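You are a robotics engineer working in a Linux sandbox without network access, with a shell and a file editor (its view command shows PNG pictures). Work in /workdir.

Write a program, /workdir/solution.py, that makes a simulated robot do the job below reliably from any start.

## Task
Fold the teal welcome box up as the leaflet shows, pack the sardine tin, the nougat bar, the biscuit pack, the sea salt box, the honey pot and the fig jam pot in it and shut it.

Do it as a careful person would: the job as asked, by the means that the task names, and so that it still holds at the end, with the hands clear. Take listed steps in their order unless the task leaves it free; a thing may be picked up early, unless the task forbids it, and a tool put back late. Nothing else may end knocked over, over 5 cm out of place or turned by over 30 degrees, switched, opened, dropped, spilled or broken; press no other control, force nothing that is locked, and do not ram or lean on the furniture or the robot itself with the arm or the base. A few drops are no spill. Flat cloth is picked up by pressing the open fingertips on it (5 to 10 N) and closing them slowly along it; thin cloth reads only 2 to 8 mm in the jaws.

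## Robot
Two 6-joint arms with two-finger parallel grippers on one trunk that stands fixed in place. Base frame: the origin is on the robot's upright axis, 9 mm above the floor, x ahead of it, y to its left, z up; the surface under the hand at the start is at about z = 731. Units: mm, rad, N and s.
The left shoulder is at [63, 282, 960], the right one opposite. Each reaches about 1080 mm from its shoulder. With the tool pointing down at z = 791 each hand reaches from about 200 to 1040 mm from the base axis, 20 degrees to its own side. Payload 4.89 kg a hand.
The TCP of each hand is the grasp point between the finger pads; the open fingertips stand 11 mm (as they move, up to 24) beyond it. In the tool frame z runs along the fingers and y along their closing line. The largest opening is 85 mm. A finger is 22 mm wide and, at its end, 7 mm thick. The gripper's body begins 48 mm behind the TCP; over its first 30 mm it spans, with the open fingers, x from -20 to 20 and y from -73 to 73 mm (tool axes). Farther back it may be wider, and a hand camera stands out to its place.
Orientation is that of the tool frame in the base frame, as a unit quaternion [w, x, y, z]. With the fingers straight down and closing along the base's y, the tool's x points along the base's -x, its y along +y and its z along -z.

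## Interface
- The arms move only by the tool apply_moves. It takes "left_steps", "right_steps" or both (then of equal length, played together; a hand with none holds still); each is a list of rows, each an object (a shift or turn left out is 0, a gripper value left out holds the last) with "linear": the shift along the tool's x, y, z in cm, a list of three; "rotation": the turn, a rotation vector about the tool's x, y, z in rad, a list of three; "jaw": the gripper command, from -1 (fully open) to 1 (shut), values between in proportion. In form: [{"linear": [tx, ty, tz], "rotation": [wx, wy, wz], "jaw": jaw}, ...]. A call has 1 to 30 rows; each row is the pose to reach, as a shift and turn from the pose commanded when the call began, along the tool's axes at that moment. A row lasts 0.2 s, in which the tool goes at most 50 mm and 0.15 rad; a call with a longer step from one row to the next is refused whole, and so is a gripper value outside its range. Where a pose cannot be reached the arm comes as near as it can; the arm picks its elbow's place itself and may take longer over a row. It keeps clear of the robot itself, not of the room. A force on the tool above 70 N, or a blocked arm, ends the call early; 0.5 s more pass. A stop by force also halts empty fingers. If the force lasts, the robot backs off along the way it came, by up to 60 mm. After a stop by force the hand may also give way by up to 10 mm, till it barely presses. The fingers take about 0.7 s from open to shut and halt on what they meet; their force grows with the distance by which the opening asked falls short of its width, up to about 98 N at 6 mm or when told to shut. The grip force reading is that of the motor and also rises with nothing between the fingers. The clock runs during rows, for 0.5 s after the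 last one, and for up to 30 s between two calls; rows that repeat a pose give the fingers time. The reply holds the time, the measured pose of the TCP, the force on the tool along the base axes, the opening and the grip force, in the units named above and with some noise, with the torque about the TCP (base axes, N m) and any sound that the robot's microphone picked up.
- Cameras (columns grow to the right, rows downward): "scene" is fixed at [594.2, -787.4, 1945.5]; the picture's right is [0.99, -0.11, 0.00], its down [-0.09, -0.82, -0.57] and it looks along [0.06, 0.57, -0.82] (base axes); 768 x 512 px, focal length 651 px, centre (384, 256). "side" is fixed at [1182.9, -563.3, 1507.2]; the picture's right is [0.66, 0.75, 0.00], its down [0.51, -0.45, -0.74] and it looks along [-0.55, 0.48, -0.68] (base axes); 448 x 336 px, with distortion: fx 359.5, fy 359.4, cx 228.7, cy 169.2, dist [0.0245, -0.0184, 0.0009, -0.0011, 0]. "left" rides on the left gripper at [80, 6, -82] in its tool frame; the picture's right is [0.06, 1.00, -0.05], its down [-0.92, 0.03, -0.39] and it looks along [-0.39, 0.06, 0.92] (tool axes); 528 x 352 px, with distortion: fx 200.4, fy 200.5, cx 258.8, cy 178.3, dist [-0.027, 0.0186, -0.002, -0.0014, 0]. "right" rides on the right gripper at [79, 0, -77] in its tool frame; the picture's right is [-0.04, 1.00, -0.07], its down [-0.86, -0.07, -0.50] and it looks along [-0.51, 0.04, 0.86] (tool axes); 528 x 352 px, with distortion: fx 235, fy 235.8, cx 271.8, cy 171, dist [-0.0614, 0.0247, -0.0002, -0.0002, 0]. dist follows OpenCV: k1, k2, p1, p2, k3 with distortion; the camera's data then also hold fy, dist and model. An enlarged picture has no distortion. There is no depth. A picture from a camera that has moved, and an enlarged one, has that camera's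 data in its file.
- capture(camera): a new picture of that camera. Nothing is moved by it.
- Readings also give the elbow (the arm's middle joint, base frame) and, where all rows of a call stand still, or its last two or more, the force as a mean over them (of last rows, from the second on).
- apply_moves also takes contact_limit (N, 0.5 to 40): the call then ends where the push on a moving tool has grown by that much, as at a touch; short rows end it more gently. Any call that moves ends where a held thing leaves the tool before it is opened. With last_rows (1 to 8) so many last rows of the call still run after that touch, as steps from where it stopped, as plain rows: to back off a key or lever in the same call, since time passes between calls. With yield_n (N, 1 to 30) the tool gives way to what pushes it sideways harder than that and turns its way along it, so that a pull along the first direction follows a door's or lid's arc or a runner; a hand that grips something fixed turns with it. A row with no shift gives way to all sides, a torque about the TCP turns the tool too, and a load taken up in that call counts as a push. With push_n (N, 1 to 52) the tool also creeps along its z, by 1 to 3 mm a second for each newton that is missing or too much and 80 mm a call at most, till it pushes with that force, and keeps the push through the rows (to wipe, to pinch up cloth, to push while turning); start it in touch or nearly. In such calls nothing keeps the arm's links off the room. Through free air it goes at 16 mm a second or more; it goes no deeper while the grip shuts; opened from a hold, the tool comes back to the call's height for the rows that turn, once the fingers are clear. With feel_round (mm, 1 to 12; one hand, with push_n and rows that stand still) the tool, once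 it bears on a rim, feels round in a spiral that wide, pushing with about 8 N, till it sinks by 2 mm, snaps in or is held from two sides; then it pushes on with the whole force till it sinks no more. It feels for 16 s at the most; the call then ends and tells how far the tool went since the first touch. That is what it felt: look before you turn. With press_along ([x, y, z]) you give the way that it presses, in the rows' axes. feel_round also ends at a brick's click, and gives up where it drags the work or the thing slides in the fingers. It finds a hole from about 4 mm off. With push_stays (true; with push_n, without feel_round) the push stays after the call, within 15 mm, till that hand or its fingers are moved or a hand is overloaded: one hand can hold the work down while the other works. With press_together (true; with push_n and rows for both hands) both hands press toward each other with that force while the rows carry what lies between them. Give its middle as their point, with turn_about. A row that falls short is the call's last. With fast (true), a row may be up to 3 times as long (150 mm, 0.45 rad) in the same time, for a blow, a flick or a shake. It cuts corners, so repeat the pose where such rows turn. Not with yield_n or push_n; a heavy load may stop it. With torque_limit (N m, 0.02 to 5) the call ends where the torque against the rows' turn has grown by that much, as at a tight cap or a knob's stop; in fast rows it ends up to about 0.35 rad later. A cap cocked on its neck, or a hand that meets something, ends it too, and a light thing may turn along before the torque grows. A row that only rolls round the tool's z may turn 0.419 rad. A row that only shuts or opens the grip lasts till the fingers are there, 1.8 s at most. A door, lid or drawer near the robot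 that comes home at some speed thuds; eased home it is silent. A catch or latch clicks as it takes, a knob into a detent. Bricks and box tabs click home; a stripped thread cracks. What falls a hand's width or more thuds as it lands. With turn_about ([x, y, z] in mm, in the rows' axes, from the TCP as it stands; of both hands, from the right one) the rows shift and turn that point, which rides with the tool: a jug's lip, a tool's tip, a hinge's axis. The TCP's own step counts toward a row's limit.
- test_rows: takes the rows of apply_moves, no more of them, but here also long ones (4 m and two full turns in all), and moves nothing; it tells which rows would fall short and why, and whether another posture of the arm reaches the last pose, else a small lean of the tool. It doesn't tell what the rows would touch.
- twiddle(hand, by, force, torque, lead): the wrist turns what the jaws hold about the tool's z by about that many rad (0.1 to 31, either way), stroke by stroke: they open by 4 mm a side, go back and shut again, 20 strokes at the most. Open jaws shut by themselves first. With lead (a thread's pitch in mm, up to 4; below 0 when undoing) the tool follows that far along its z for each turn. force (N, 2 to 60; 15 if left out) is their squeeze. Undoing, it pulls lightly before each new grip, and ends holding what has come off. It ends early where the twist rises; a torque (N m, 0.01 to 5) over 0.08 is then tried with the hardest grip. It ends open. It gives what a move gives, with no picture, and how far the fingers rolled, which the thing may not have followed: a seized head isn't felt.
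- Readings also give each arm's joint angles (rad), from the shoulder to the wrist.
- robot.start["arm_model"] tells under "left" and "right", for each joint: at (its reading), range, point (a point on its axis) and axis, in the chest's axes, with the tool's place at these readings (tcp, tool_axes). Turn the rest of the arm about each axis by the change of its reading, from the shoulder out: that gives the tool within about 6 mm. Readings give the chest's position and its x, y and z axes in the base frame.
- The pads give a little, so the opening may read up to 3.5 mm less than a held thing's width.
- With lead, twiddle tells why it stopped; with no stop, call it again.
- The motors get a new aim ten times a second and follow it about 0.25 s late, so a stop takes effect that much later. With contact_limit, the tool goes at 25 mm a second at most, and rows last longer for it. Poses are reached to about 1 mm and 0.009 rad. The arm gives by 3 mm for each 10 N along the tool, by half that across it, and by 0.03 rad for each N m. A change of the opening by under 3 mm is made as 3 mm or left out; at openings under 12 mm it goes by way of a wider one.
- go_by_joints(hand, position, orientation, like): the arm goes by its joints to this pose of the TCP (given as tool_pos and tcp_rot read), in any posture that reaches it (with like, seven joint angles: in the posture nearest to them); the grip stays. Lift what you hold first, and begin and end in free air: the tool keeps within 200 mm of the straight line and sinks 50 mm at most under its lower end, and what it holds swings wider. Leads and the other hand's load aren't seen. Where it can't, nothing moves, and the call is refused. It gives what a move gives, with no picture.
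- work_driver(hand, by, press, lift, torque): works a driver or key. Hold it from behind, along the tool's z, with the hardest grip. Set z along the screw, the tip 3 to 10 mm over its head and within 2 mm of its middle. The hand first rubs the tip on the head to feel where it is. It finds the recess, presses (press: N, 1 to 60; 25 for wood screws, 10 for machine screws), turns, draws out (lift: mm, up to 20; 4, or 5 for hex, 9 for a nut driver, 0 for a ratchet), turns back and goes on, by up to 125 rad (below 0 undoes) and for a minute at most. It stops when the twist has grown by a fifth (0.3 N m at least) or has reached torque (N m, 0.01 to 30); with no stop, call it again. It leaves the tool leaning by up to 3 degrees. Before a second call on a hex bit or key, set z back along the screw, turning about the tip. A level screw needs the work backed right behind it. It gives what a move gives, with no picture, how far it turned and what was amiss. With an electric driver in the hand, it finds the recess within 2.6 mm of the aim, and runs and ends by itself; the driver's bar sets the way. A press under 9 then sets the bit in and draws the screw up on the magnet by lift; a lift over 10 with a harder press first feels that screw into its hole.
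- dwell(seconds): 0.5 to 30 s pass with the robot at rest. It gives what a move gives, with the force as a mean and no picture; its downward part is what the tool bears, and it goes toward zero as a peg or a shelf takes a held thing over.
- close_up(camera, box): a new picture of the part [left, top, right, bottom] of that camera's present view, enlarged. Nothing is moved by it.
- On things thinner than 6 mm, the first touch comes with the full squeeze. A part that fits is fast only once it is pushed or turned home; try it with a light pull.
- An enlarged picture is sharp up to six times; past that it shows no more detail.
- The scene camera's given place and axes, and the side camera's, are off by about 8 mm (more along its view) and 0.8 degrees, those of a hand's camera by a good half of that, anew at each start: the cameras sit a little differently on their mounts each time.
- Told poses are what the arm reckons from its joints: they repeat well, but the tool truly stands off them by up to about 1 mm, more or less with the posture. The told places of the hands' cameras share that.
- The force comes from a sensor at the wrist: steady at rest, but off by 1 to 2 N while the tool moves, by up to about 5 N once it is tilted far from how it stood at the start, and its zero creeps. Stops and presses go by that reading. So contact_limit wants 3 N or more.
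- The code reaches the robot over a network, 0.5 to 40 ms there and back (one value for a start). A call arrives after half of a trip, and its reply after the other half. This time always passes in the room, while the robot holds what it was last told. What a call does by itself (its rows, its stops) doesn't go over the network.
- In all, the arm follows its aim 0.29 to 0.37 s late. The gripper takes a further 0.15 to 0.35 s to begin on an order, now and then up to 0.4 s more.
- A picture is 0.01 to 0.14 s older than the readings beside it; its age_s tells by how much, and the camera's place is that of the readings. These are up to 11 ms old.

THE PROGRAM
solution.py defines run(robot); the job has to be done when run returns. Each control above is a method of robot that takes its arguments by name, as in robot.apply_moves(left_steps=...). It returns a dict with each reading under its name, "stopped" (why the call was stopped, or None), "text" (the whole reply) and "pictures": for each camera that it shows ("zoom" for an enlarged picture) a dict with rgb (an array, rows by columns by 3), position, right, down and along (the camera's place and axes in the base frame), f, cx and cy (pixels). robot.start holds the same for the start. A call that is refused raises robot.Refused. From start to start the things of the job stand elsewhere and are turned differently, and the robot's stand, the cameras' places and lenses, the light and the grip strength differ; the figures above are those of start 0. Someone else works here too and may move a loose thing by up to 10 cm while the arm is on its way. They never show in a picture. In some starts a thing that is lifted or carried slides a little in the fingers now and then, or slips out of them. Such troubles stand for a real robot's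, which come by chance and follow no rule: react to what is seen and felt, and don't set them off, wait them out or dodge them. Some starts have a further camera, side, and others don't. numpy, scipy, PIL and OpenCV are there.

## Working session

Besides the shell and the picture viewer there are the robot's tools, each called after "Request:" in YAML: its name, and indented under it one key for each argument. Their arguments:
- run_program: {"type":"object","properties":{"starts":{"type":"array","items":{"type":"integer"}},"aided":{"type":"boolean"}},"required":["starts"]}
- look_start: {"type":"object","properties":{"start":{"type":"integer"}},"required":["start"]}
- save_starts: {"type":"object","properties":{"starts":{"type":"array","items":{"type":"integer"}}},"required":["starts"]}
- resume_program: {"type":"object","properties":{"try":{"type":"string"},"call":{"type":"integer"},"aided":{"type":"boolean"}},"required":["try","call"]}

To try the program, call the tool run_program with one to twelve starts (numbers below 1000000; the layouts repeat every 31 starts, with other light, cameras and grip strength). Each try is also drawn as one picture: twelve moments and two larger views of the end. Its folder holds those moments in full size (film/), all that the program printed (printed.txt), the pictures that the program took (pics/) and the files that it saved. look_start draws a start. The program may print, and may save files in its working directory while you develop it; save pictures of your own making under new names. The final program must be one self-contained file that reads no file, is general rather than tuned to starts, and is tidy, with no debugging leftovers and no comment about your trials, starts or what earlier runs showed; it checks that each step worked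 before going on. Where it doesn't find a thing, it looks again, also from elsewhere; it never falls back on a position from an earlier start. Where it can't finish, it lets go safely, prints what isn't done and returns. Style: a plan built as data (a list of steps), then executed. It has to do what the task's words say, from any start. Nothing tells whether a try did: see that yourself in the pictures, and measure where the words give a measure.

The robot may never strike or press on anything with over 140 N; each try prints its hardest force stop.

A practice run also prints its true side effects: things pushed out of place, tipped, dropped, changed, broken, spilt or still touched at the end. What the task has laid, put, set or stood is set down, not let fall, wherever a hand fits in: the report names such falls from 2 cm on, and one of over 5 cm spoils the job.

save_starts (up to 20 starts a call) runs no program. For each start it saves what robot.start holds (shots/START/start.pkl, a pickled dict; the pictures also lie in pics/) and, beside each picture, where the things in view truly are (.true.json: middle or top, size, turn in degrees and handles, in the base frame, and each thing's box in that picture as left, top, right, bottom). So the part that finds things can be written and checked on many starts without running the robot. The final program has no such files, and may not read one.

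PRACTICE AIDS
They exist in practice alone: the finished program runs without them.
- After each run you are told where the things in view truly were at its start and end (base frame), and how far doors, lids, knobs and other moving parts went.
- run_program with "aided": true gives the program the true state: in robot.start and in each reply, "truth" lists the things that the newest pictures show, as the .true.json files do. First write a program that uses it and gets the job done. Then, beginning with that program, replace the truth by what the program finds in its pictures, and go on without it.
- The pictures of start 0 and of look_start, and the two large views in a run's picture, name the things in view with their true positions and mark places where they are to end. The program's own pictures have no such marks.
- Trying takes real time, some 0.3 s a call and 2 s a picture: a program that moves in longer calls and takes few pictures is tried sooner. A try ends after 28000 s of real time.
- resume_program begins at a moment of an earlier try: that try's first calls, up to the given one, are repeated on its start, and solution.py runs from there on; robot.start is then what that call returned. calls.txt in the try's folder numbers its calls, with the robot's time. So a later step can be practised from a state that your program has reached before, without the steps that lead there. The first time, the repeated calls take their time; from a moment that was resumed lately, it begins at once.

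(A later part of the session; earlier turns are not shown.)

```bash
cd /workdir && cat src/p2_box.py
```

```text
# ---------------------------------------------------------------------------------- the box

HALF_X, HALF_Y, LID_HALF = 96.5, 86.5, 92.0
WALL, LID, FLAP, CARD = 49.1, 163.0, 40.2, 3.0
SIDE_EDGE, FRONT_EDGE, FLAP_EDGE, EAR_HINGE = 145.6, -189.3, 338.8, 83.3


def blank_panels():
    """Each panel's parent, the way it extends from its crease, and its outline, beginning on the crease."""
    def mirrored(*corners):
        return np.array([*corners, *((-x, y) for x, y in corners[::-1])])

    panels = {"floor": (None, Y, mirrored((HALF_X, -HALF_Y), (HALF_X, HALF_Y))),
              "front wall": ("floor", -Y, mirrored((98, -HALF_Y), (98, -135.7))),
              "wall top": ("front wall", -Y, mirrored((93.5, -135.7), (93.5, -142.5))),
              "inner wall": ("wall top", -Y, mirrored((93.5, -142.5), (90.5, FRONT_EDGE))),
              "back wall": ("floor", Y, mirrored((HALF_X, HALF_Y), (HALF_X, 135.6))),
              "lid": ("back wall", Y, mirrored((LID_HALF, 135.6), (LID_HALF, 298.6))),
              "flap": ("lid", Y, mirrored((86.5, 298.6), (75.5, FLAP_EDGE)))}
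    for name, sign in (("far", -1), ("near", 1)):
        def outline(*corners):
            return np.array(corners) * (sign, 1)

        side = name + " side"
        panels[side] = "floor", sign * X, outline((HALF_X, -EAR_HINGE), (SIDE_EDGE, -EAR_HINGE),
                                                  (SIDE_EDGE, EAR_HINGE), (HALF_X, EAR_HINGE))
        for ear, end, tip in ((" front ear", -1, 142), (" back ear", 1, 139)):
            panels[name + ear] = side, end * Y, (1, end) * outline(
                (100, EAR_HINGE), (144, EAR_HINGE), (144, tip - 19), (134, tip), (100, tip))
        panels[name + " wing"] = "lid", sign * X, outline(
            (LID_HALF, 140), (106, 147), (120, 163), (132, 187), (132, 274), (LID_HALF, 291))
    return panels


PANELS = blank_panels()
LOCKED = ("far side", "near side", "far front ear", "near front ear", "front wall", "wall top", "inner wall")


def panel_poses(frame, angles):
    """For each panel, the rotation and shift that take the flat blank's points into the base frame."""
    poses = {None: (frame.rot, frame.origin)}
    for name, (parent, way, outline) in PANELS.items():
        rot, shift = poses[parent]
        crease, fold = vec(*outline[0], CARD / 2), turn(np.cross(way, Z), angles[name])
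        poses[name] = rot @ fold, shift + rot @ (crease - fold @ crease)
    del poses[None]
    return poses


def panel_solids(frame, angles):
    return {name: prism(PANELS[name][2], 0, CARD, *pose) for name, pose in panel_poses(frame, angles).items()}


def hanging_on(panel):
    """The panel and all that turn with it."""
    return [panel] + [name for child in PANELS if PANELS[child][0] == panel for name in hanging_on(child)]


# ---------------------------------------------------------------------------------- seeing the box

def sample(image, pixels):
    """The image's values at these pixels; NaN outside it."""
    flat = pixels.reshape(-1, 2).astype(np.float32)
    grid = np.resize(flat, (len(flat) // 1024 + 1, 1024, 2))
    values = cv2.remap(image, grid, None, cv2.INTER_LINEAR, borderValue=(np.nan,) * 4)
    return values.reshape(-1, *image.shape[2:])[:len(flat)].reshape(*pixels.shape[:-1], *image.shape[2:])


class View:
    """One picture, with its camera's place and the hands that may hide parts of it."""

    def __init__(self, camera, picture, hands, error):
        self.camera, self.hands = camera, hands
        self.rgb = picture["rgb"].astype(np.float32)
        self.told = vec(*picture["position"]), np.column_stack([picture[key] for key in ("right", "down", "along")])
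        self.focal = vec(picture["f"], picture.get("fy", picture["f"]))
        self.centre = vec(picture["cx"], picture["cy"]) - 0.5
        self.dist = vec(*picture.get("dist", np.zeros(5)))
        self.correct(error)
        red, green, blue = cv2.split(cv2.GaussianBlur(self.rgb, (0, 0), 0.6))
        self.cool = (green + blue) / 2 - red
        self.teal = ramp(self.cool / (red + green + blue + 15), 0.03, 0.14) * ramp(
            abs(green - blue) / (green + blue + 15), 0.21, 0.14)
        self.colours = {}

    def correct(self, error):
        place, axes = self.told
        self.place, self.axes = place + axes @ error[:3], axes @ turn(error[3:], 1)

    def project(self, points):
        x, y, depth = np.moveaxis((points - self.place) @ self.axes, -1, 0)
        x, y = x / np.maximum(depth, 1), y / np.maximum(depth, 1)
        k1, k2, p1, p2, k3 = self.dist
        r2 = np.minimum(x * x + y * y, 2.8)
        scale = 1 + r2 * (k1 + r2 * (k2 + r2 * k3)) + 2 * np.clip(p1 * y + p2 * x, -0.01, 0.01)
        return self.centre + self.focal * np.stack([x * scale + p2 * r2, y * scale + p1 * r2], -1)

    def rays(self, pixels):
        plain = cv2.undistortPoints(((pixels - self.centre) / self.focal).reshape(-1, 1, 2), np.eye(3), self.dist)
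        return raised(plain[:, 0], 1) @ self.axes.T

    def hidden(self, points):
        """Which points lie behind a hand."""
        depth = cast(self.place, points.reshape(-1, 3) - self.place, self.hands)[0]
        return depth.reshape(points.shape[:-1]) < 1


def find_edges(view, frame, angles, reach):
    """Match the box's expected outline with the edges of teal in the picture, up to `reach` pixels away.

    Returns {panel: (flat points, pixels found, outward normals)} and the number of points tried.
    """
    solids = list(panel_solids(frame, angles).values())
    steps = np.arange(-reach - 2, reach + 2.1, 0.5)
    matches, tried = {}, 0
    for name, (rot, shift) in panel_poses(frame, angles).items():
        flat, outward = rim_points(PANELS[name][2], 6)
        flat = raised(flat, CARD * ((view.place - shift) @ rot[:, 2] > 0))
        points = flat @ rot.T + shift
        pixels = view.project(points)
        along = view.project(points + np.cross(Z, raised(outward, 0)) @ rot.T) - pixels
        normals = unit(along[:, ::-1] * (1, -1))
        normals *= np.sign(np.sum(normals * (view.project(points + raised(outward, 0) @ rot.T) - pixels), 1))[:, None]
        profile = pixels[:, None] + steps[:, None] * normals[:, None]
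        cool, teal = sample(view.cool, profile), sample(view.teal, profile)
        usable = np.isfinite(cool).all(1) & ~view.hidden(points)
        for offset in (-4, -1.5, 1.5, 4):
            usable &= cast(view.place, view.rays(pixels + offset * normals), solids)[1] == (offset < 0)
        fall = np.nan_to_num(cool[:, 3:-5] - cool[:, 5:-3])
        fits = (teal[:, :-8] > 0.6) & (teal[:, 8:] < 0.4)
        best = np.argmax(fall * fits * (1 - 0.4 * abs(steps[4:-4]) / reach), 1)
        weight = np.maximum(fall, 0) ** 2 * (abs(np.arange(fall.shape[1]) - best[:, None]) <= 3) + 1e-9
        found = pixels + normals * (weight @ steps[4:-4] / weight.sum(1))[:, None]
        keep = usable & fits[np.arange(len(best)), best]
        matches[name] = flat[keep], found[keep], normals[keep]
        tried += usable.sum()
    return matches, tried


class Eyes:
    """Keeps the box frame and the panels' angles in line with the pictures."""

    def __init__(self, arms, angles):
        self.arms, self.angles = arms, angles
        self.errors = {camera: np.zeros(6) for camera in (*HANDS, "scene")}

    def look(self, camera):
        picture = self.arms.robot.capture(camera=camera)["pictures"][camera]
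        return View(camera, picture, self.arms.solids(), self.errors[camera])

    def search(self, views, span, span_yaw):
        """Shift the box to where the most of it falls on teal, from coarse to fine."""
        poses = panel_poses(Frame(np.zeros(3), 0), self.angles)
        points = []
        for name, (rot, shift) in poses.items():
            flat, outward = rim_points(PANELS[name][2], 35)
            points.extend(raised(flat - 4 * outward, CARD) @ rot.T + shift)
        while span > 8:
            frame = self.arms.frame
            shifts = raised(np.array(list(product(np.linspace(-span, span, 17), repeat=2))), 0)
            yaws = frame.yaw + np.linspace(-span_yaw, span_yaw, 11)
            placed = np.array([Frame(frame.origin, yaw).to_base(points) + shifts[:, None] for yaw in yaws])
            teal = np.max([np.nan_to_num(sample(view.teal, view.project(placed))) for view in views], 0).mean(-1)
            i, j = np.unravel_index(teal.argmax(), teal.shape)
            self.arms.frame = Frame(frame.origin + shifts[j], yaws[i])
            span, span_yaw = span / 4, span_yaw / 3

    def fit(self, views, height_doubt=0.0, cameras=(), reaches=(12, 6, 3)):
        """Fit the box's outline to the views, along with the errors of the given cameras' mounts.

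        Returns for each view the share of the visible outline that was found where it belongs.
        """
        frame, angles, errors = self.arms.frame, dict(self.angles), dict(self.errors)
        loose = [name for name, angle in angles.items() if angle not in (0, 90)]
        doubt = vec(30, 30, 8, height_doubt, *[5] * len(loose), *[4, 4, 7, 0.6, 0.6, 0.6] * len(cameras))

        def adopt(scaled):
            change = scaled * doubt
            self.arms.frame = frame.moved(*change[:4])
            self.angles.update({name: angles[name] + step for name, step in zip(loose, change[4:])})
            for camera, step in zip(cameras, change[4 + len(loose):].reshape(-1, 6)):
                self.errors[camera] = errors[camera] + step
            for view in views:
                view.correct(self.errors[view.camera])

        def misses(scaled):
            adopt(scaled)
            poses = panel_poses(self.arms.frame, self.angles)
            parts = []
            for view, match in zip(views, matches):
                points = np.vstack([flat @ poses[name][0].T + poses[name][1] for name, (flat, _, _) in match.items()])
                _, found, normals = map(np.vstack, zip(*match.values()))
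                parts.append(np.sum((view.project(points) - found) * normals, 1))
            return parts

        scaled = np.zeros(len(doubt))
        for reach in reaches:
            matches, tried = zip(*(find_edges(view, self.arms.frame, self.angles, reach) for view in views))
            scaled = least_squares(lambda scaled: np.concatenate([*misses(scaled), 0.7 * scaled]), scaled,
                                   loss="cauchy", f_scale=reach / 4, max_nfev=15).x
            good = [np.sum(abs(part) < 1.3) for part in misses(scaled)]
        return good / np.maximum(tried, 25)

    def track_box(self, hand):
        """Find the box again from where the hand is; if it has moved far, search for it."""
        frame, angles = self.arms.frame, dict(self.angles)
        views = [self.look(hand)]
        if self.fit(views)[0] > 0.6:
            return
        self.arms.frame = frame
        self.angles.update(angles)
        views += [self.look("scene"), self.look(OTHER[hand])]
        self.search(views, 120, 30)
        if self.fit(views, reaches=(16, 10, 6, 3)).max() < 0.6:
            self.arms.frame = frame
            self.angles.update(angles)
            raise Trouble("the box is not seen clearly")

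    def agreement(self, view, panel, choices):
        """How well the picture agrees with each choice of angles for a panel and those that hang on it."""
        frame, moving = self.arms.frame, hanging_on(panel)
        region = np.zeros(view.teal.shape, np.uint8)
        for choice in choices:
            poses = panel_poses(frame, {**self.angles, **choice})
            for name in moving:
                corners = view.project(raised(PANELS[name][2], CARD / 2) @ poses[name][0].T + poses[name][1])
                cv2.fillConvexPoly(region, np.clip(corners, -2000, 2000).astype(np.int32), 1)
        pixels = np.argwhere(cv2.dilate(region, np.ones((7, 7))))[:, ::-1]
        pixels = pixels[np.random.default_rng(0).permutation(len(pixels))[:9000]]
        rays, seen = view.rays(pixels), view.teal[pixels[:, 1], pixels[:, 0]] - 0.6
        others = [solid for name, solid in panel_solids(frame, self.angles).items() if name not in moving]
        depth, teal = cast(view.place, rays, others)
        hands = cast(view.place, rays, view.hands)[0]
        scores = []
        for choice in choices:
            solids = panel_solids(frame, {**self.angles, **choice})
            own_depth, own_teal = cast(view.place, rays, [solids[name] for name in moving])
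            scores.append(seen @ (np.where(own_depth < depth, own_teal, teal) & np.isinf(hands)))
        return np.array(scores)

    def choose(self, view, panel, ranges):
        """Adopt the mix of angles from these ranges that agrees best with the picture."""
        choices = [dict(zip(ranges, angles)) for angles in product(*ranges.values())]
        self.angles.update(choices[self.agreement(view, panel, choices).argmax()])

    def measure_angle(self, hand, panel):
        self.choose(self.look(hand), panel, {panel: np.arange(0.5, 125, 1.5)})
        return self.angles[panel]

    def measure_front(self, hand):
        self.choose(self.look(hand), "front wall", {"front wall": range(1, 95, 7), "wall top": range(1, 110, 15)})
        return self.angles["front wall"]

    def lid_is_shut(self, hand):
        view = self.look(hand)
        self.angles.update(dict.fromkeys(hanging_on("back wall"), 90.0))
        self.choose(view, "lid", {"lid": np.arange(60, 99, 1.0), "flap": (90, 40)})
        return self.angles["lid"] > 87 and self.angles["flap"] == 90
```

```bash
cd /workdir && cat src/p3_things.py src/p4_survey.py
```

```text
# ---------------------------------------------------------------------------------- seeing the things

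@dataclass
class Thing:
    """A thing to pack: its looks, its size (length, width, height) and, once seen, its foot's frame."""
    name: str
    size: np.ndarray
    paint: str
    painted_share: float = 1.0
    painted_sides: bool = True
    lid: str = None  # a round pot has a lid of this colour round its painted label
    frame: Frame = None

    def outline(self):
        if self.lid:
            return np.column_stack(cos_sin(np.arange(0, 360, 22.5))) * self.size[0] / 2
        return rectangle(-1, 1, -1, 1) * self.size[:2] / 2

    def painted_outline(self):
        return self.outline() * self.painted_share

    def footprint(self):
        return self.frame.to_base(raised(self.outline(), 0))

    def rim(self):
        return np.vstack([self.footprint(), self.frame.to_base(raised(rim_points(self.outline(), 6)[0], 0))])


THINGS = {thing.name: thing for thing in (
    Thing("sardine tin", vec(83, 49, 22), "blue", 0.91, False),
    Thing("nougat bar", vec(81, 32.5, 22), "red"),
    Thing("biscuit pack", vec(66, 44.5, 30), "green"),
    Thing("sea salt box", vec(42, 42, 34), "white"),
    Thing("honey pot", vec(42, 42, 38), "white", 0.76, False, "gold"),
    Thing("fig jam pot", vec(42, 42, 38), "white", 0.76, False, "purple"))}

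CELL = 3.0  # of the maps of the table


def colour_maps(view, table_points):
    """How much each pixel looks like the table and like each paint, judged against the table's colour."""
    rgb = cv2.GaussianBlur(view.rgb, (0, 0), 0.6) + 8
    pixels = view.project(table_points[~view.hidden(table_points)])
    colours = sample(rgb, pixels)[sample(view.teal, pixels) < 0.1]
    wood = np.median(colours if len(colours) > 10 else rgb.reshape(-1, 3), 0)
    tint, wood_tint = -np.diff(np.log(rgb)), -np.diff(np.log(wood))
    redness, yellowness = np.moveaxis(tint, -1, 0)
    red, light, _ = np.moveaxis(rgb / wood, -1, 0)
    strength = max(np.linalg.norm(wood_tint), 0.1)
    along, across = tint @ wood_tint / strength ** 2, abs(tint @ (wood_tint[::-1] * (1, -1))) / strength
    maps = {
        "table": ramp(abs(along - 1.35), 0.85, 0.65) * ramp(across - 0.1 * strength, 0.09, 0.05) * ramp(light, 0.4, 0.55),
        "strange": np.log1p(np.hypot(np.linalg.norm(tint - wood_tint, axis=2) / 0.2, ramp(light, 1, 0.4))),
        "wood": ramp(along, 0.45, 0.7) * ramp(across, 0.3, 0.2) * ramp(light, 0.25, 0.4),
        "white": ramp(along, 0.7, 0.4) * ramp(np.hypot(redness, yellowness), 0.4, 0.28) * ramp(light, 0.35, 0.6),
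        "blue": ramp(yellowness, -0.14, -0.3) * ramp(redness, -0.05, -0.2),
        "red": ramp(redness - wood_tint[0], 0.18, 0.45) * ramp(red, 0.3, 0.55),
        "green": ramp(redness - wood_tint[0] / 2, 0, -0.12) * ramp(yellowness, 0.22, 0.4),
        "gold": ramp(yellowness, 0.25, 0.5) * ramp(redness, 0, 0.08) * ramp(light, 0.5, 0.7),
        "purple": ramp(light, 0.8, 0.5) * ramp(redness, 0.1, 0.3)}
    maps["ground"] = np.maximum(maps["wood"], view.teal)
    return {name: image.astype(np.float32) for name, image in maps.items()}


def without_print(paint, size):
    return cv2.morphologyEx(paint, cv2.MORPH_CLOSE, cv2.getStructuringElement(cv2.MORPH_ELLIPSE, (int(size) | 1,) * 2))


def stencil(outline, inner, outer):
    """An averaging filter over the band between two distances from an outline."""
    cells = np.arange(-24, 25) * CELL
    distance = outside(np.stack(np.meshgrid(cells, cells, indexing="ij"), -1), outline)
    weight = ramp(distance, inner - 1.5, inner + 1.5) * ramp(distance, outer + 1.5, outer - 1.5)
    return (weight / weight.sum()).astype(np.float32)


def grid_around(centre, span_x, span_y):
    cells = np.meshgrid(np.arange(-span_x, span_x, CELL), np.arange(-span_y, span_y, CELL), indexing="ij")
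    return centre + raised(np.stack(cells, -1), 0)


def likeness(view, thing, grid):
    """For each cell: how much the thing seems to stand there (NaN if out of sight), and its turn."""
    pixels = view.project(grid + thing.size[2] * (0.5 if thing.painted_sides else 1) * Z)

    def mean(image, weights):
        return cv2.filter2D(np.nan_to_num(image), -1, weights)

    paint = without_print(np.nan_to_num(sample(view.colours[thing.paint], pixels)), 1 if thing.lid else 5)
    yaws = np.arange(0, 1 if thing.lid else 180, 15)
    outlines = [thing.painted_outline() @ turn(Z, -yaw)[:2, :2] for yaw in yaws]
    band = (9, 18) if thing.painted_sides else (1, 6)
    paint = cv2.GaussianBlur(paint, (0, 0), 1.5) if thing.painted_sides else paint
    scores = np.array([mean(paint, stencil(outline, -50, -1) - stencil(outline, *band)) for outline in outlines])
    circle = THINGS["honey pot"].outline()
    ground = sample(view.colours["ground"], pixels)
    score = scores.max(0) * ramp(mean(ground, stencil(circle, 30, 48)), 0.1, 0.3)
    if thing.lid:
        score *= ramp(mean(sample(view.colours[thing.lid], pixels), stencil(circle, -4, 0)), 0, 0.45)
    hidden = np.kron(view.hidden(grid[::4, ::4]), np.ones((4, 4), bool))[:len(grid), :grid.shape[1]]
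    return np.where(np.isnan(ground) | hidden, np.nan, score), yaws[scores.argmax(0)]


def fit_thing(views, thing):
    """Fit the thing's painted shape to the views; returns it and the share of its edge that was found."""
    paints = [without_print(view.colours[thing.paint], 2 + (2 if thing.lid else 7) * view.focal[0]
                            / np.linalg.norm(thing.frame.origin - view.place)) for view in views]

    def changed(scaled):
        x, y, yaw, wider, taller = scaled * (15, 15, 25, 0.05, 0.05)
        return replace(thing, frame=thing.frame.moved(x, y, yaw), size=thing.size * (1 + vec(wider, wider, taller)))

    def corners(view, guess):
        heights = (guess.size[2], 0) if thing.painted_sides else guess.size[2:]
        return view.project(guess.frame.to_base(np.vstack([raised(guess.painted_outline(), z) for z in heights])))

    def match(view, paint, guess, reach):
        pixels = corners(view, guess)
        hull = cv2.convexHull(pixels.astype(np.float32), returnPoints=False)[:, 0]
        mixes, normals, pick = [], [], np.eye(len(pixels))
        for i, j, normal in zip(hull, np.roll(hull, -1), edge_normals(pixels[hull])):
            for share in np.linspace(0, 1, 3 + int(np.linalg.norm(pixels[i] - pixels[j]) / 4))[1:-1]:
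                mixes.append(pick[i] * (1 - share) + pick[j] * share)
                normals.append(normal)
        mixes, normals, steps = np.array(mixes), np.array(normals), np.arange(-reach, reach + 0.1, 0.25)
        profile = np.nan_to_num(sample(paint, (mixes @ pixels)[:, None] + steps[:, None] * normals[:, None]))
        gain = np.cumsum(profile - 0.45, 1)
        keep = (gain.max(1) > 0.5) & (gain.max(1) > gain[:, -1] + 0.5)
        found = mixes @ pixels + (steps[gain.argmax(1), None] + 0.125) * normals
        return (mixes[keep], found[keep], normals[keep]), len(keep)

    def misses(scaled, matches):
        guess = changed(scaled)
        return np.concatenate([*(np.sum((mixes @ corners(view, guess) - found) * normals, 1)
                                 for view, (mixes, found, normals) in zip(views, matches)),
                               np.tile(scaled / 4, 25)])

    scaled = np.zeros(5)
    for reach in (7, 5, 4, 3):
        matches, tried = zip(*(match(view, paint, changed(scaled), reach) for view, paint in zip(views, paints)))
        scaled = least_squares(misses, scaled, args=(matches,), loss="soft_l1", f_scale=reach / 4, max_nfev=15).x
    return changed(scaled), np.sum(abs(misses(scaled, matches)[:-125]) < 1.3) / sum(tried)


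def stands_free(view, thing):
    """The share of the thing's surroundings that shows the table or the box."""
    body = thing.frame.to_base(np.vstack([raised(thing.outline(), z) for z in (0, thing.size[2])]))
    pixels, normals = rim_points(cv2.convexHull(view.project(body).astype(np.float32))[:, 0], 2)
    margin = 1.5 + 5 * view.focal[0] / np.linalg.norm(thing.frame.origin - view.place)
    return np.nan_to_num(sample(view.colours["ground"], pixels + margin * normals)).mean()


def locate(views, thing, grid, prior=1.0):
    """The thing where it is most likely to stand on the grid, and how sure that is, from 0 to 1."""
    scores, yaws = map(np.array, zip(*(likeness(view, thing, grid) for view in views)))
    seen, scores = np.isfinite(scores).sum(0), np.nan_to_num(scores)
    near = np.array([cv2.dilate(score, np.ones((3, 3))) for score in scores])
    total = prior * (near.sum(0) / np.maximum(seen, min(len(views), 1.5)) + scores.max(0)) / 2
    best = thing, 0.0
    for _ in range(4):
        i, j = np.unravel_index(total.argmax(), total.shape)
        if total[i, j] <= max(best[1], 0.1):
            break
        frame = Frame(grid[i, j], yaws[scores[:, i, j].argmax(), i, j])
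        clear = [view for view, score in zip(views, near[:, i, j]) if score > 0.6 * near[:, i, j].max()]
        guess, share = max((fit_thing(clear, replace(thing, frame=frame.moved(0, 0, yaw)))
                            for yaw in ((0, 60, 120) if thing.painted_sides else (0,))), key=lambda fit: fit[1])
        free = ramp(np.mean([stands_free(view, guess) for view in clear]), 0.1, 0.6)
        best = max(best, (guess, total[i, j] * share ** 2 * free), key=lambda found: found[1])
        total[max(i - 10, 0):i + 11, max(j - 10, 0):j + 11] = 0
    return best

# ---------------------------------------------------------------------------------- the table

MAP_MIDDLE, MAP_SPAN = vec(810, 0), vec(450, 900)


class Job:
    """The robot and all that it knows about the work."""

    def __init__(self, robot):
        self.arms = Arms(robot)
        self.angles = dict.fromkeys(PANELS, 0.0)
        self.eyes = Eyes(self.arms, self.angles)
        self.views, self.things, self.packed = [], {}, []
        self.table_points = self.table_outline = None
        self.fixtures = np.zeros((2 * MAP_SPAN).astype(int), np.float32)

    def look(self, camera):
        view = self.eyes.look(camera)
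        view.colours = colour_maps(view, self.table_points)
        return view

    def relief(self, without=None):
        others = [thing for name, thing in self.things.items() if name != without]
        return Relief(self.fixtures, self.arms.frame, self.angles, others)


class Relief:
    """A map of heights over the table, one cell to the millimetre."""

    def __init__(self, fixtures, frame, angles=None, things=()):
        self.corner = vec(*(MAP_MIDDLE - MAP_SPAN), frame.origin[2])
        self.grown = {0: fixtures.copy()}
        for name, (rot, shift) in (panel_poses(frame, angles) if angles else {}).items():
            self.add(raised(filled(PANELS[name][2]), CARD) @ rot.T + shift)
            self.add(raised(rim_points(PANELS[name][2], 1)[0], 0) @ rot.T + shift)
        for thing in things:
            self.add(thing.frame.to_base(raised(filled(thing.outline()), thing.size[2])))

    def cells(self, points):
        cells = np.clip(np.rint(points[..., :2] - self.corner[:2]), 0, 2 * MAP_SPAN - 1).astype(int)
        return cells[..., 0], cells[..., 1]

    def add(self, points):
        np.maximum.at(self.grown[0], self.cells(points), points[:, 2] - self.corner[2])

    def depth(self, points, margin):
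        """How far the deepest of the points lies under what stands within the margin of it."""
        if margin not in self.grown:
            disc = cv2.getStructuringElement(cv2.MORPH_ELLIPSE, (2 * margin + 1,) * 2)
            self.grown[margin] = cv2.dilate(self.grown[0], disc)
        return np.max(self.grown[margin][self.cells(points)] - points[..., 2], -1) + self.corner[2]


def filled(outline):
    spans = [np.arange(low, high, 0.8) for low, high in zip(outline.min(0), outline.max(0))]
    points = np.stack(np.meshgrid(*spans), -1).reshape(-1, 2)
    return points[outside(points, outline) <= 0]


def hand_at(frame, pose):
    """The hand's points in the base frame at a pose in this frame."""
    return hand_points(round(pose[2])) @ (frame.rot @ pose[1]).T + frame.to_base(pose[0])


def find_blank(job):
    """Find the flat box and, from several views of it and a touch, how the cameras really sit."""
    arms, eyes = job.arms, job.eyes
    cameras = tuple(eyes.errors)
    eyes.errors = dict.fromkeys(cameras, np.zeros(6))
    arms.rest(*HANDS)
    job.views = [eyes.look(camera) for camera in cameras]
    eyes.search(job.views, 320, 60)
    if eyes.fit(job.views, 10, cameras, (16, 10, 6, 3)).max() < 0.6:
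        raise Trouble("the flat box is not found")
    for hand, y in (("left", -10), ("right", 150)):
        for tip, rot in (((60, y, 130), tool(0, 18)), ((50, y - 40, 110), tool(85, 0, -20)),
                         ((50, y + 40, 110), tool(-85, 0, 20))):
            arms.travel(hand, arms.within_reach(hand, (vec(*tip), rot, 0)))
            job.views.append(eyes.look(hand))
        if hand == "right":
            arms.touch(hand, (0, 60), arms.within_reach(hand, (vec(0, 60, 30), tool(), 0))[1])
            tip, rot = arms.pose(hand)
            arms.frame = arms.frame.moved(0, 0, z=(tip + SHUT_TIP @ rot.T)[:, 2].min() - CARD)
        arms.rest(hand)
    eyes.errors = dict.fromkeys(cameras, np.zeros(6))
    shares = eyes.fit(job.views, 0.1, cameras)
    if min(*shares[3:], shares[:2].max()) < 0.8:
        raise Trouble("the views of the box do not agree")


def on_map(view, image, points):
    return np.where(view.hidden(points), np.nan, sample(image, view.project(points)))


def mean_of_seen(values):
    return np.nansum(values, 0) / np.maximum(np.isfinite(values).sum(0), 1)


def table_outline(views, grid, middle):
    """The rectangle around the middle along whose sides the table's colour ends in all views."""
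    slopes = []
    for view in views:
        strange = on_map(view, np.where(cv2.dilate(view.teal, np.ones((7, 7))) > 0.3, np.nan, view.colours["strange"]), grid)
        slopes.append(np.stack(np.gradient(strange), -1).reshape(-1, 2))
    slope, cells = np.nansum(slopes, 0) / np.maximum(np.isfinite(slopes).sum(0), 2), (grid - middle).reshape(-1, 3)[:, :2]

    def edge(angle, nearest):
        way = vec(*cos_sin(angle))
        steps = np.bincount(np.clip(cells @ way / 6, 0, 199).astype(int), slope @ way, 200)
        steps = np.convolve(steps, (0.5, 1, 0.5), "same") * (np.arange(200) > nearest / 6)
        return steps.max(), steps.argmax() * 6 + 3

    yaw = max(range(130, 231), key=lambda yaw: edge(yaw, 100)[0] + edge(yaw - 90, 200)[0] + edge(yaw + 180, 150)[0])
    near, left = edge(yaw, 100)[1], edge(yaw - 90, 260)[1]
    far, right = edge(yaw + 180, 540 - near)[1], edge(yaw + 90, 1000 - left)[1]
    return Frame(middle, yaw).to_base(raised(rectangle(-far, near, -left, right), 0))[:, :2]


def map_table(job):
    """Find the table's outline and all that stands on it."""
    frame, views = job.arms.frame, job.views
    around, outward = rim_points(rectangle(-SIDE_EDGE, 60, FRONT_EDGE, FLAP_EDGE), 10)
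    for view in views:
        view.colours = colour_maps(view, frame.to_base(raised(around + 25 * outward, 0)))
    grid = grid_around(vec(*MAP_MIDDLE, frame.origin[2]), *MAP_SPAN)[1::2, 1::2]
    job.table_outline = table_outline(views, grid, frame.origin)
    for name in reversed(THINGS):
        find_thing(job, name, views[:3])
    standing = outside(grid, job.table_outline) < -8
    job.table_points = grid[standing & (mean_of_seen([on_map(view, view.colours["table"], grid) for view in views]) > 0.5)][::7]
    for _, _, outline in PANELS.values():
        standing &= outside(frame.from_base(grid), outline) > 6
    for thing in job.things.values():
        standing &= outside(grid, thing.footprint()[:, :2]) > 15
    heights = np.zeros(standing.shape, np.float32)
    for z in range(0, 200, 25):
        standing[standing] = mean_of_seen([on_map(view, view.colours["wood"], grid[standing] + z * Z) for view in views]) < 0.25
        standing = cv2.morphologyEx(standing.astype(np.uint8), cv2.MORPH_OPEN, np.ones((6, 6))) > 0
        heights[standing] = z + 25
    job.fixtures = np.kron(heights, np.ones((6, 6), np.float32))


def look_at(job, point, distance=260):
    """Bring the nearer hand's camera over a point in the base frame; the other hand makes way."""
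    arms = job.arms
    hand = min(HANDS, key=lambda hand: np.linalg.norm(arms.shoulder[hand] - point))
    facing, point = heading(arms.shoulder[hand] - point) - arms.frame.yaw, arms.frame.from_base(point)
    relief = job.relief()
    for farther, lean in product((0, 40, 80, 120), range(0, 51, 5)):
        rot = turn(Z, facing) @ tool(0, lean)
        pose = point + rot @ (vec(-80, 0, 91) + (distance + farther) * vec(0.26, 0, -0.966)), rot, 85
        if arms.lack(hand, pose) < -5 and relief.depth(hand_at(arms.frame, pose), 15) < -15:
            fly(job, hand, pose, relief)
            return job.look(hand)
    raise Trouble("no camera can be brought over it")


def fly(job, hand, pose, relief, below=0.0, **options):
    """Travel to the pose, just high enough for the hand and for what hangs this far below the fingertips."""
    arms = job.arms
    if np.linalg.norm(arms.pose(OTHER[hand])[0] - arms.rest_pose(OTHER[hand])[0]) > 20:
        arms.rest(OTHER[hand])
    line = arms.frame.to_base(np.linspace(arms.pose(hand)[0], pose[0], 60) * (1, 1, 0))
    height = min(relief.depth(line, 50), 150) + below + 16
    arms.travel(hand, pose, height, **options)


def unclaimed(job, name, grid):
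    """How likely each cell is as a thing's place: on the table, and where no other thing stands."""
    free = np.where(outside(grid, job.table_outline) < 20, 1, 0.5)
    for other in job.things.values():
        if other.name != name:
            free *= np.linalg.norm((grid - other.frame.origin)[..., :2], axis=-1) > 25
    return free


def find_near(job, name, point):
    """Look closely for a thing around a point; returns the view if it is there."""
    view = look_at(job, point + 20 * Z)
    grid = grid_around(point, 180, 180)
    thing, sureness = locate([view], THINGS[name], grid, unclaimed(job, name, grid))
    if sureness > 0.35:
        job.things[name] = thing
        return view


def find_thing(job, name, views=None):
    """Look for a thing all over the table: from afar, then closely wherever it may be."""
    frame = job.arms.frame
    if not views:
        job.arms.rest(*HANDS)
        views = [job.look(camera) for camera in job.eyes.errors]
    grid = grid_around(vec(*MAP_MIDDLE, frame.origin[2]), *MAP_SPAN)
    thing, sureness = locate(views, THINGS[name], grid, unclaimed(job, name, grid))
    if sureness > 0.45:
        job.things[name] = thing
        return
    places = frame.to_base([(x, y, 0) for y in (-300, 0, 250, 480) for x in (60, -150)])
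    if not any(find_near(job, name, point) for point in [*([thing.frame.origin] if sureness else []), *places]):
        raise Trouble(f"the {name} is not found")
```

```bash
cd /workdir && cat src/p5_carry.py src/p7_plan.py src/dev_log.py src/dev_b.py
```

```text
# ---------------------------------------------------------------------------------- carrying things

@dataclass(frozen=True)
class Grip:
    """How a hand holds a thing: leaning about the closing line, with the fingers this far down its sides."""
    hand: str
    lean: float
    depth: float
    lengthwise: bool

    def width(self, thing):
        return thing.size[0 if self.lengthwise else 1]

    def spins(self, thing):
        square = thing.size[0] < 1.1 * thing.size[1]
        return np.arange(0, 360, 15 if thing.lid else 90 if square else 180) + 90 * self.lengthwise

    def pose(self, thing, spin, play, side_lean=0.0):
        """The hand's pose in the thing's frame, open by `play` more than the thing is wide."""
        back = self.depth / 2 * np.tan(np.radians(self.lean))
        tip = turn(Z, spin) @ vec(-back, 0, thing.size[2] - self.depth)
        return tip, turn(Z, spin) @ turn(X, side_lean) @ tool(0, self.lean), min(self.width(thing) + play, 85)


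def grips(thing):
    """All grips worth trying with what speaks against each, the best first."""
    deepest = min(0.6 * thing.size[2], 20)
    depths = [deepest] + [depth for depth in (15, 11.5, 9) if depth < deepest - 1]
    ways = (False, True) if 1.1 * thing.size[1] < thing.size[0] < 73 else (False,)
    ranked = [(abs(lean) / 10 + (lean < 0) / 2 + (deepest - depth) / 3 + lengthwise, Grip(hand, lean, depth, lengthwise))
              for hand, lean, depth, lengthwise in product(HANDS, range(-54, 55, 6), depths, ways)]
    return sorted(ranked, key=lambda pair: pair[0])


def lifted(pose, height, gap=None):
    return pose[0] + height * Z, pose[1], gap


def fits(arms, hand, frame, pose, relief, margin, lift):
    return (arms.lack(hand, lifted(pose, lift, pose[2]), frame) < 0
            and relief.depth(hand_at(frame, pose), margin) < -1.5)


def way_to_take(arms, thing, grip, relief):
    """The best pose in which to take the thing with this grip, as (cost, pose), or None."""
    def ways(skew, side_lean, play, margin):
        for spin in grip.spins(thing):
            pose = grip.pose(thing, spin + skew, play + 0.6 * abs(skew), side_lean)
            if fits(arms, grip.hand, thing.frame, pose, relief, margin, 20):
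                yield abs(wrap(thing.frame.yaw + spin - home)) / 120, pose

    toward = arms.shoulder[grip.hand] - thing.frame.origin
    home = heading(toward)
    if np.hypot(*toward[:2]) > 990 + 5 * abs(grip.lean):
        return None
    tries = product((0,) if thing.lid else (0, 12, -12, 24, -24), (0, 6, -6, 12, -12), ((24, 6), (14, 3)))
    for cost, skew, side_lean, room in sorted((abs(skew) / 5 + abs(side_lean) / 2 + 1.5 * (room[0] < 20), skew, side_lean, room)
                                              for skew, side_lean, room in tries):
        best = min(ways(skew, side_lean, *room), key=lambda way: way[0], default=None)
        if best:
            return cost + best[0], best[1]


def plan_move(arms, thing, relief, places, margin):
    """The best (grip, pose to take, place, pose to put) that brings the thing to one of the places."""
    best, least = None, np.inf
    for cost, grip in grips(thing):
        if cost >= least:
            break
        take = way_to_take(arms, thing, grip, relief)
        if not take or cost + take[0] >= least:
            continue
        for (place_cost, place), spin, tilt in product(places, grip.spins(thing), (0, 6, -6)):
            home = heading(arms.shoulder[grip.hand] - place.origin)
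            total = cost + take[0] + place_cost + abs(tilt) / 10 + abs(wrap(place.yaw + spin - home)) / 120
            if total < least:
                pose = grip.pose(thing, spin, 5, tilt)
                pose = lifted(pose, grip.width(thing) / 2 * abs(cos_sin(tilt)[1]), pose[2])
                if fits(arms, grip.hand, place, pose, relief, margin, 55):
                    best, least = (grip, take[1], place, pose), total
    return best


def take(job, name, plan_for):
    """Pick a thing up as plan_for(thing) says, looking again just before; returns the plan."""
    arms = job.arms
    for _ in range(4):
        view = find_near(job, name, job.things[name].frame.origin)
        if not view:
            find_thing(job, name)
            continue
        thing = job.things[name]
        plan = plan_for(thing)
        if not plan:
            return None
        grip, (tip, rot, gap) = plan[:2]

        def pose_at(thing):
            return arms.frame.from_base(thing.frame.to_base(tip)), arms.frame.rot.T @ thing.frame.rot @ rot, gap

        fly(job, grip.hand, arms.within_reach(grip.hand, lifted(pose_at(thing), 55, gap)), job.relief())
        thing, share = fit_thing([view, job.look(grip.hand)], thing)
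        if share < 0.6:
            continue
        if thing.lid:
            thing.frame.yaw = job.things[name].frame.yaw
        job.things[name], pose = thing, pose_at(thing)
        arms.move(grip.hand, lifted(pose, 20))
        if arms.lower(grip.hand, pose, 8) < 4 and squeeze(arms, grip.hand, pose, grip.width(thing)):
            thing.size[:2] *= arms.width(grip.hand) / grip.width(thing)
            arms.move(grip.hand, lifted(pose, 20), step=10, carrying=True)
            return plan
        arms.move(grip.hand, (*arms.pose(grip.hand), gap), wait=3)
        arms.move(grip.hand, arms.within_reach(grip.hand, lifted(pose, 55)))
    raise Trouble(f"the {name} could not be gripped")


def squeeze(arms, hand, pose, width):
    """Close the jaws by small steps till they bear on a thing of about this width."""
    for gap in np.arange(width + 2, width - 12, -3.1):
        arms.move(hand, lifted(pose, 0, gap), wait=3)
        if arms.width(hand) > gap + 1.2:
            return arms.width(hand) < width + 7
    return False


def put(job, name, grip, place, pose):
    """Carry the held thing to a place and set it down; in the box, the place follows the box."""
    arms, hand, thing = job.arms, grip.hand, job.things[name]
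    where = arms.frame.from_base(place.origin), place.yaw - arms.frame.yaw
    pose = arms.frame.from_base(place.to_base(pose[0])), arms.frame.rot.T @ place.rot @ pose[1], None
    width, in_box = arms.width(hand), where[0][2] > 1
    fly(job, hand, lifted(pose, 55), job.relief(name), thing.size[2] - grip.depth, step=30, carrying=True)
    if in_box:
        job.eyes.track_box(hand)
        arms.move(hand, lifted(pose, 55), carrying=True)
    if arms.width(hand) < width - 1:
        raise Dropped("it slipped out of the fingers")
    short = arms.lower(hand, lifted(pose, -1), 4, carrying=True)
    pose = arms.pose(hand)
    arms.move(hand, lifted(pose, 0, width + 5), wait=3)
    arms.move(hand, lifted(pose, 55 - short), step=20)
    thing.frame = Frame(arms.frame.to_base(where[0]), arms.frame.yaw + where[1])


def slots(frame, thing, sizes):
    """Where in the box a thing may go, clear of the flap and the wings, as (cost, frame)."""
    length, width = thing.size[:2]
    behind = 78 - sizes["nougat bar"][1]
    pot = max(sizes["honey pot"][1], sizes["fig jam pot"][1])
    front = np.clip(behind - pot - 9 - sizes["sardine tin"][1], -62, -55)
    middle = (front + sizes["sardine tin"][1] + behind) / 2
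    places = {"sardine tin": [(length / 2 - 83, front + width / 2)],
              "nougat bar": [(-24, 78 - width / 2)],
              "biscuit pack": [(82 - length / 2, width / 2 - 54)],
              "sea salt box": [(55, 38), (55, 54)],
              "honey pot": [(-55, middle)],
              "fig jam pot": [(3, middle), (-3, middle)]}[thing.name]
    return [(rank / 2, frame.moved(x, y, z=CARD)) for rank, (x, y) in enumerate(places)]


def spare_places(arms, thing, table, relief, wanted):
    """Nearby free places on the table, as (cost, frame), at which wanted(thing) holds."""
    spots = grid_around(thing.frame.origin, 330, 330)[::5, ::5].reshape(-1, 3)
    spots[:, 2] = arms.frame.origin[2]
    margin = int(thing.size[1] / 2 + 14)
    spots = spots[(outside(spots, table) < -50) & (relief.depth(spots[:, None], margin) < 1)]
    places = []
    for spot in sorted(spots, key=lambda spot: np.linalg.norm(spot - thing.frame.origin)):
        toward = min((shoulder - spot for shoulder in arms.shoulder.values()), key=np.linalg.norm)
        if np.hypot(*toward[:2]) > 950 or any(np.linalg.norm(spot - place.origin) < 35 for _, place in places):
            continue
        for yaw in (0, 45, -45, 90):
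            there = replace(thing, frame=Frame(spot, heading(toward) + yaw))
            if relief.depth(there.rim(), 12) < 1 and wanted(there):
                places.append((np.linalg.norm(spot - thing.frame.origin) / 100, there.frame))
                break
        if len(places) == 6:
            break
    return places


def handy(arms, thing, relief):
    """Whether the nearer hand can take the thing squarely, with about the lean that packing needs."""
    hand = min(HANDS, key=lambda hand: np.linalg.norm(arms.shoulder[hand] - thing.frame.origin))
    grip = Grip(hand, 15, 0.5 * thing.size[2], False)
    return any(fits(arms, hand, thing.frame, grip.pose(thing, spin, 24), relief, 6, 30) for spin in grip.spins(thing))


def move_aside(job, name, wanted):
    def plan_for(thing):
        relief = job.relief(name)
        return plan_move(job.arms, thing, relief, spare_places(job.arms, thing, job.table_outline, relief, wanted), 4)

    plan = take(job, name, plan_for)
    if not plan:
        raise Trouble(f"there is no way to move the {name}")
    put(job, name, plan[0], *plan[2:])


def lies_in_box(job, name):
    frame = job.arms.frame
    if not find_near(job, name, frame.to_base(CARD * Z)):
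        return False
    return outside(frame.from_base(job.things[name].footprint()), rectangle(-90, 90, -68, 84)).max() < 0


def pack(job, name):
    arms = job.arms

    def plan_for(thing):
        sizes = {other.name: other.size for other in job.things.values()}
        return plan_move(arms, thing, job.relief(name), slots(arms.frame, thing, sizes), 1)

    plan = take(job, name, plan_for)
    if not plan:
        relief = job.relief(name)
        move_aside(job, name, lambda thing: handy(arms, thing, relief))
        plan = take(job, name, plan_for)
    if not plan:
        raise Trouble(f"there is no way to bring the {name} into the box")
    put(job, name, plan[0], *plan[2:])
    if not lies_in_box(job, name):
        raise Trouble(f"the {name} is not seen in its place in the box")


# ---------------------------------------------------------------------------------- making room

OPEN_BOX = {**dict.fromkeys(PANELS, 90.0), "floor": 0.0, "back wall": 25.0, "lid": 3.0, "flap": 58.0}
WORK_ZONES = [rectangle(-150, 150, -146, 143), rectangle(-97, 97, -196, 343), rectangle(-136, 136, 140, 290),
              rectangle(-60, 60, -228, 385), rectangle(-186, 186, -100, 100)]


def in_the_way(thing, start, goal):
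    """Whether the thing lies where the blank is slid along or where the hands work on it."""
    rim = thing.rim()
    on_the_way = [Frame(start.origin + share * (goal.origin - start.origin), start.yaw + share * (goal.yaw - start.yaw))
                  for share in (0.35, 0.7)]
    return any(outside(frame.from_base(rim), zone).min() < 0 for frame, zone in
               [*product([goal], WORK_ZONES), *product(on_the_way, WORK_ZONES[:3])])


def work_place(job):
    """The nearest place for the blank at which both hands reach all of their work."""
    arms, start = job.arms, job.arms.frame
    fixtures = Relief(job.fixtures, start)
    blank = raised(np.vstack([rim_points(outline, 15)[0] for _, _, outline in PANELS.values()]), 2)
    needs = [[(hand, pry_poses(hand)["far side"]) for hand in HANDS],
             [("left", pry_poses("left")["front"])], [("right", pry_poses("right")["lid"])],
             [("left", (vec(0, -45, 80), tool(), 20))],
             [("left", (vec(-55, 60, 75), tool(0, 24), 45))], [("right", (vec(-45, -36, 75), tool(0, 24), 50))]]
    shifts = sorted((np.hypot(x, y) + 2.5 * abs(yaw), x, y, yaw) for x, y, yaw in
                    product(range(0, 101, 10), range(-60, 81, 10), range(-24, 25, 4)))
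    best, least = None, np.inf
    for cost, *shift in shifts:
        if cost >= least:
            break
        goal = start.moved(*shift)
        reached = []
        for ways in needs:
            lack, pose = min(((arms.lack(hand, pose, goal), pose) for hand, pose in ways), key=lambda way: way[0])
            if lack > -6:
                break
            reached.append(hand_at(goal, pose))
        else:
            cost += 40 * sum(in_the_way(thing, start, goal) for thing in job.things.values())
            cost += 200 * sum(fixtures.depth(points, 4) > 1 for points in [goal.to_base(blank), *reached])
            cost += 5 * max(0, outside(goal.to_base(raised(PANELS["floor"][2], 0)), job.table_outline).max() + 10)
            if cost < least:
                best, least = goal, cost
    if not best:
        raise Trouble("the box lies out of reach")
    return best


def slide_blank(job, goal):
    """Press both hands on the blank and slide it to the goal."""
    arms = job.arms
    spots = {"left": (-20, -90), "right": (-20, 125)}
    for force in (16, 22, 28):
        arms.rest(*HANDS)
        job.eyes.track_box("right")
        *shift, _ = arms.frame.from_base(goal.origin)
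        yaw = goal.yaw - arms.frame.yaw
        if np.hypot(*shift) + 3 * abs(yaw) < 7:
            return
        paths = {}
        for hand in HANDS:
            rot = arms.within_reach(hand, (vec(*spots[hand], 60), tool(0, 0, 15 * SIDE[hand]), 0))[1]
            tip = against(vec(*spots[hand], CARD - force / 2), Z, rot)[0]
            frames = [Frame(share * vec(*shift, 0), share * yaw) for share in np.linspace(0, 1, 6)]
            path = [(frame.to_base(tip), rot, 0) for frame in frames]
            paths[hand] = [lifted(path[0], 25), *path, lifted(path[-1], 40)]
        arms.move_together({hand: arms.route(hand, paths[hand][0], 100) for hand in HANDS})
        arms.move_together(paths, step=6)
    raise Trouble("the blank does not slide")


def make_room(job):
    """Move aside what is in the way or could not be reached later, and draw the blank into reach."""
    arms, start, goal = job.arms, job.arms.frame, work_place(job)
    for name in sorted(THINGS, key=lambda name: job.things[name].frame.origin[0]):
        thing = job.things[name]
        later = Relief(job.fixtures, goal, OPEN_BOX, [other for other in job.things.values() if other is not thing])
        if in_the_way(thing, start, goal) or not any(way_to_take(arms, thing, grip, later) for _, grip in grips(thing)):
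            move_aside(job, name, lambda there: handy(arms, there, later) and not in_the_way(
                replace(there, size=there.size + 16), start, goal))
    slide_blank(job, goal)

# ---------------------------------------------------------------------------------- the plan

# What to do, how often to try it, the function that does it, and its arguments.
PLAN = [
    ("find the flat box", 3, find_blank),
    ("find the table and the things on it", 1, map_table),
    ("make room to work", 3, make_room),
    ("fold the far side up", 2, fold_side, "far side", -1),
    ("fold the near side up", 2, fold_side, "near side", 1),
    ("turn the far front ear in", 2, fold_ear, "far front ear", -1, "left"),
    ("turn the near front ear in", 2, fold_ear, "near front ear", 1, "left"),
    ("raise the front wall and roll it over the ears", 2, roll_front),
    ("turn the far back ear in", 2, fold_ear, "far back ear", -1, "right"),
    ("turn the near back ear in", 2, fold_ear, "near back ear", 1, "right"),
    ("raise the back wall", 2, raise_back),
    ("take the lid up", 2, take_lid),
    ("fold the far wing in", 2, fold_wing, "far wing", -1),
    ("fold the near wing in", 2, fold_wing, "near wing", 1),
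    ("fold the flap", 1, fold_flap),
    *((f"pack the {name}", 4, pack, name) for name in THINGS),
    ("shut the lid", 1, shut_lid),
]


def attempt(job, tries, action, arguments):
    for tries_left in reversed(range(tries)):
        try:
            return action(job, *arguments)
        except Trouble as trouble:
            if not tries_left:
                raise
            print(f"Trying again: {trouble}.")


def let_go(job):
    for hand in HANDS:
        job.arms.lift_off(hand)
    job.arms.rest(*HANDS, height=270)


def run(robot):
    job = Job(robot)
    for number, (_, tries, action, *arguments) in enumerate(PLAN):
        try:
            attempt(job, tries, action, arguments)
        except (Trouble, robot.Refused) as trouble:
            print(f"Stopped: {trouble}. Not done: {'; '.join(step[0] for step in PLAN[number:])}.")
            break
    else:
        print("The box is folded, packed and shut.")
    let_go(job)


import pickle, traceback
np.set_printoptions(precision=1, suppress=True, linewidth=200)
class Log:
    def __init__(s, robot):
        s.r = robot; s.start = robot.start; s.Refused = robot.Refused; s.shots = []; s.T = {}; s.last = robot.start; s.tag = ''; s.job = None; s.n = -1; s.out = []; s.note(robot.start)
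    def note(s, r):
        s.n += 1
        if 'left_tool_pos' in r: s.last = r
        s.fresh = {t['name']: t for t in r.get('truth') or []}; s.T.update(s.fresh); return r
    def capture(s, camera):
        r = s.note(s.r.capture(camera=camera)); j = s.job
        p = dict(r['pictures'][camera]); p['rgb'] = cv2.imencode('.png', p['rgb'])[1]
        s.shots.append(dict(camera=camera, tag=s.tag, pic=p, T=dict(s.T), fresh=list(s.fresh), state={k: v for k, v in s.last.items() if k not in ('pictures', 'truth')},
                            frame=(j.arms.frame.origin, j.arms.frame.yaw), angles=dict(j.angles), errors=dict(j.eyes.errors)))
        return r
    def __getattr__(s, k):
        return lambda **a: s.note(getattr(s.r, k)(**a))
    def err(s):
        b = s.T['teal welcome box']; F = Frame(vec(*b['centre'][:2], b['foot_top_z'][0]), b['yaw']); f = s.job.arms.frame
        return 'e%.0f,%.0f,%.0f' % (*F.from_base(f.origin)[:2], wrap(f.yaw - F.yaw))
    def dump(s):
        pickle.dump(dict(shots=s.shots, start={k: v for k, v in s.start.items() if k != 'pictures'}), open('log.pkl', 'wb'))
TN = {'far side': 'left side', 'near side': 'right side', 'flap': 'lid flap', 'far wing': 'left lid wing', 'near wing': 'right lid wing'}
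def tn(p): return 'teal welcome box ' + TN.get(p, p.replace('far', 'left').replace('near', 'right'))
def ab(p): return ''.join(w[0] for w in p.split()).upper() if ' ' in p and 'wing' not in p else p.replace(' wing', 'W')
_attempt, _run, _Job, _choose = attempt, run, Job, Eyes.choose
FULL = open('full.txt', 'w')
def say(*a): print(*a, file=FULL, flush=True)
def state(L): return ' '.join('%s%.0f' % (ab(p), L.fresh[tn(p)]['now']) for p in PANELS if tn(p) in L.fresh and abs(L.fresh[tn(p)]['now']) > 1)
def choose(s, view, panel, ranges):
    _choose(s, view, panel, ranges); L = s.arms.robot
    L.out += ['%s=%.0f/%s' % (ab(p), s.angles[p], '%.0f' % L.fresh[tn(p)]['now'] if tn(p) in L.fresh else '?') for p in ranges]
Eyes.choose = choose
_mt = Arms.move_together
def move_together(s, paths, *a, **k):
    try: _mt(s, paths, *a, **k)
    finally:
        for h, P in paths.items():
            say('  c%d t%.0f' % (s.robot.n, s.state['t']), h[0], s.pose(h)[0], 'e', s.pose(h)[0] - P[-1][0], 'F', s.force(h), 'w%.1f' % s.width(h), *[l[:150] for l in s.state['text'].split('\n') if not l.startswith(('t:', 'left', 'right', 'chest'))])
Arms.move_together = move_together
def attempt(job, tries, action, arguments):
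    L = job.arms.robot; L.tag = action.__name__ + ' ' + ' '.join(map(str, arguments[:1])); L.out = []; say('STEP', L.tag, 'after call', L.n)
    if job.table_points is not None:
        A = job.arms; pickle.dump(dict(job={k: v for k, v in job.__dict__.items() if k not in ('arms', 'eyes', 'views', 'things', 'fixtures')}, fixtures=job.fixtures[::6, ::6], things={n: (t.size, t.frame.origin, t.frame.yaw) for n, t in job.things.items()},
            arms={k: v for k, v in A.__dict__.items() if k not in ('robot', 'state', 'frame')}, frame=(A.frame.origin, A.frame.yaw), errors=job.eyes.errors, T=L.T, tag=L.tag), open('st%d.pkl' % L.n, 'wb'))
    n0 = L.n
    try: _attempt(job, tries, action, arguments)
    finally:
        if action is not map_table:
            L.capture('scene'); extra = ''
            if action is pack:
                t, b = L.T[arguments[0]], L.T['teal welcome box']; extra = '%s y%.0f t%.0f' % (job.arms.frame.from_base(vec(*t['centre'][:2], t['foot_top_z'][0])).round().astype(int), wrap(t['yaw'] - b['yaw'], 90), t['tilt'])
            line = 'c%d t%.0f %s %s | %s %s' % (n0, L.last['t'], L.tag.replace('fold_ear ', '').replace('fold_side ', '').replace('fold_wing ', ''), ' '.join(L.out), extra or state(L), L.err()); say(line); print(line)
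def Job(robot):
    j = robot.job = _Job(robot)
    if RESUME:
        d = pickle.load(open('/workdir/runs/%s/st%d.pkl' % RESUME, 'rb')); j.angles.update(d['job'].pop('angles')); j.__dict__.update(d['job']); j.arms.__dict__.update(d['arms']); j.arms.frame = Frame(*d['frame']); j.eyes.errors = d['errors']
        j.fixtures = np.kron(d['fixtures'], np.ones((6, 6), np.float32)); j.things = {n: replace(THINGS[n], size=t[0], frame=Frame(*t[1:])) for n, t in d['things'].items()}; robot.T = d['T']; robot.n = RESUME[1]
        while PLAN[0][2].__name__ + ' ' + ' '.join(map(str, PLAN[0][3:4])) != d['tag']: PLAN.pop(0)
        if STEPS: del PLAN[STEPS:]
    return j
def run(robot):
    if RESUME and 'arm_model' not in robot.start: robot.start['arm_model'] = pickle.load(open('/workdir/shots/0/start.pkl', 'rb'))['arm_model']
    L = Log(robot)
    try: _run(L)
    except Exception: print(traceback.format_exc()[-900:])
    L.dump()
RESUME = None; STEPS = 0
```

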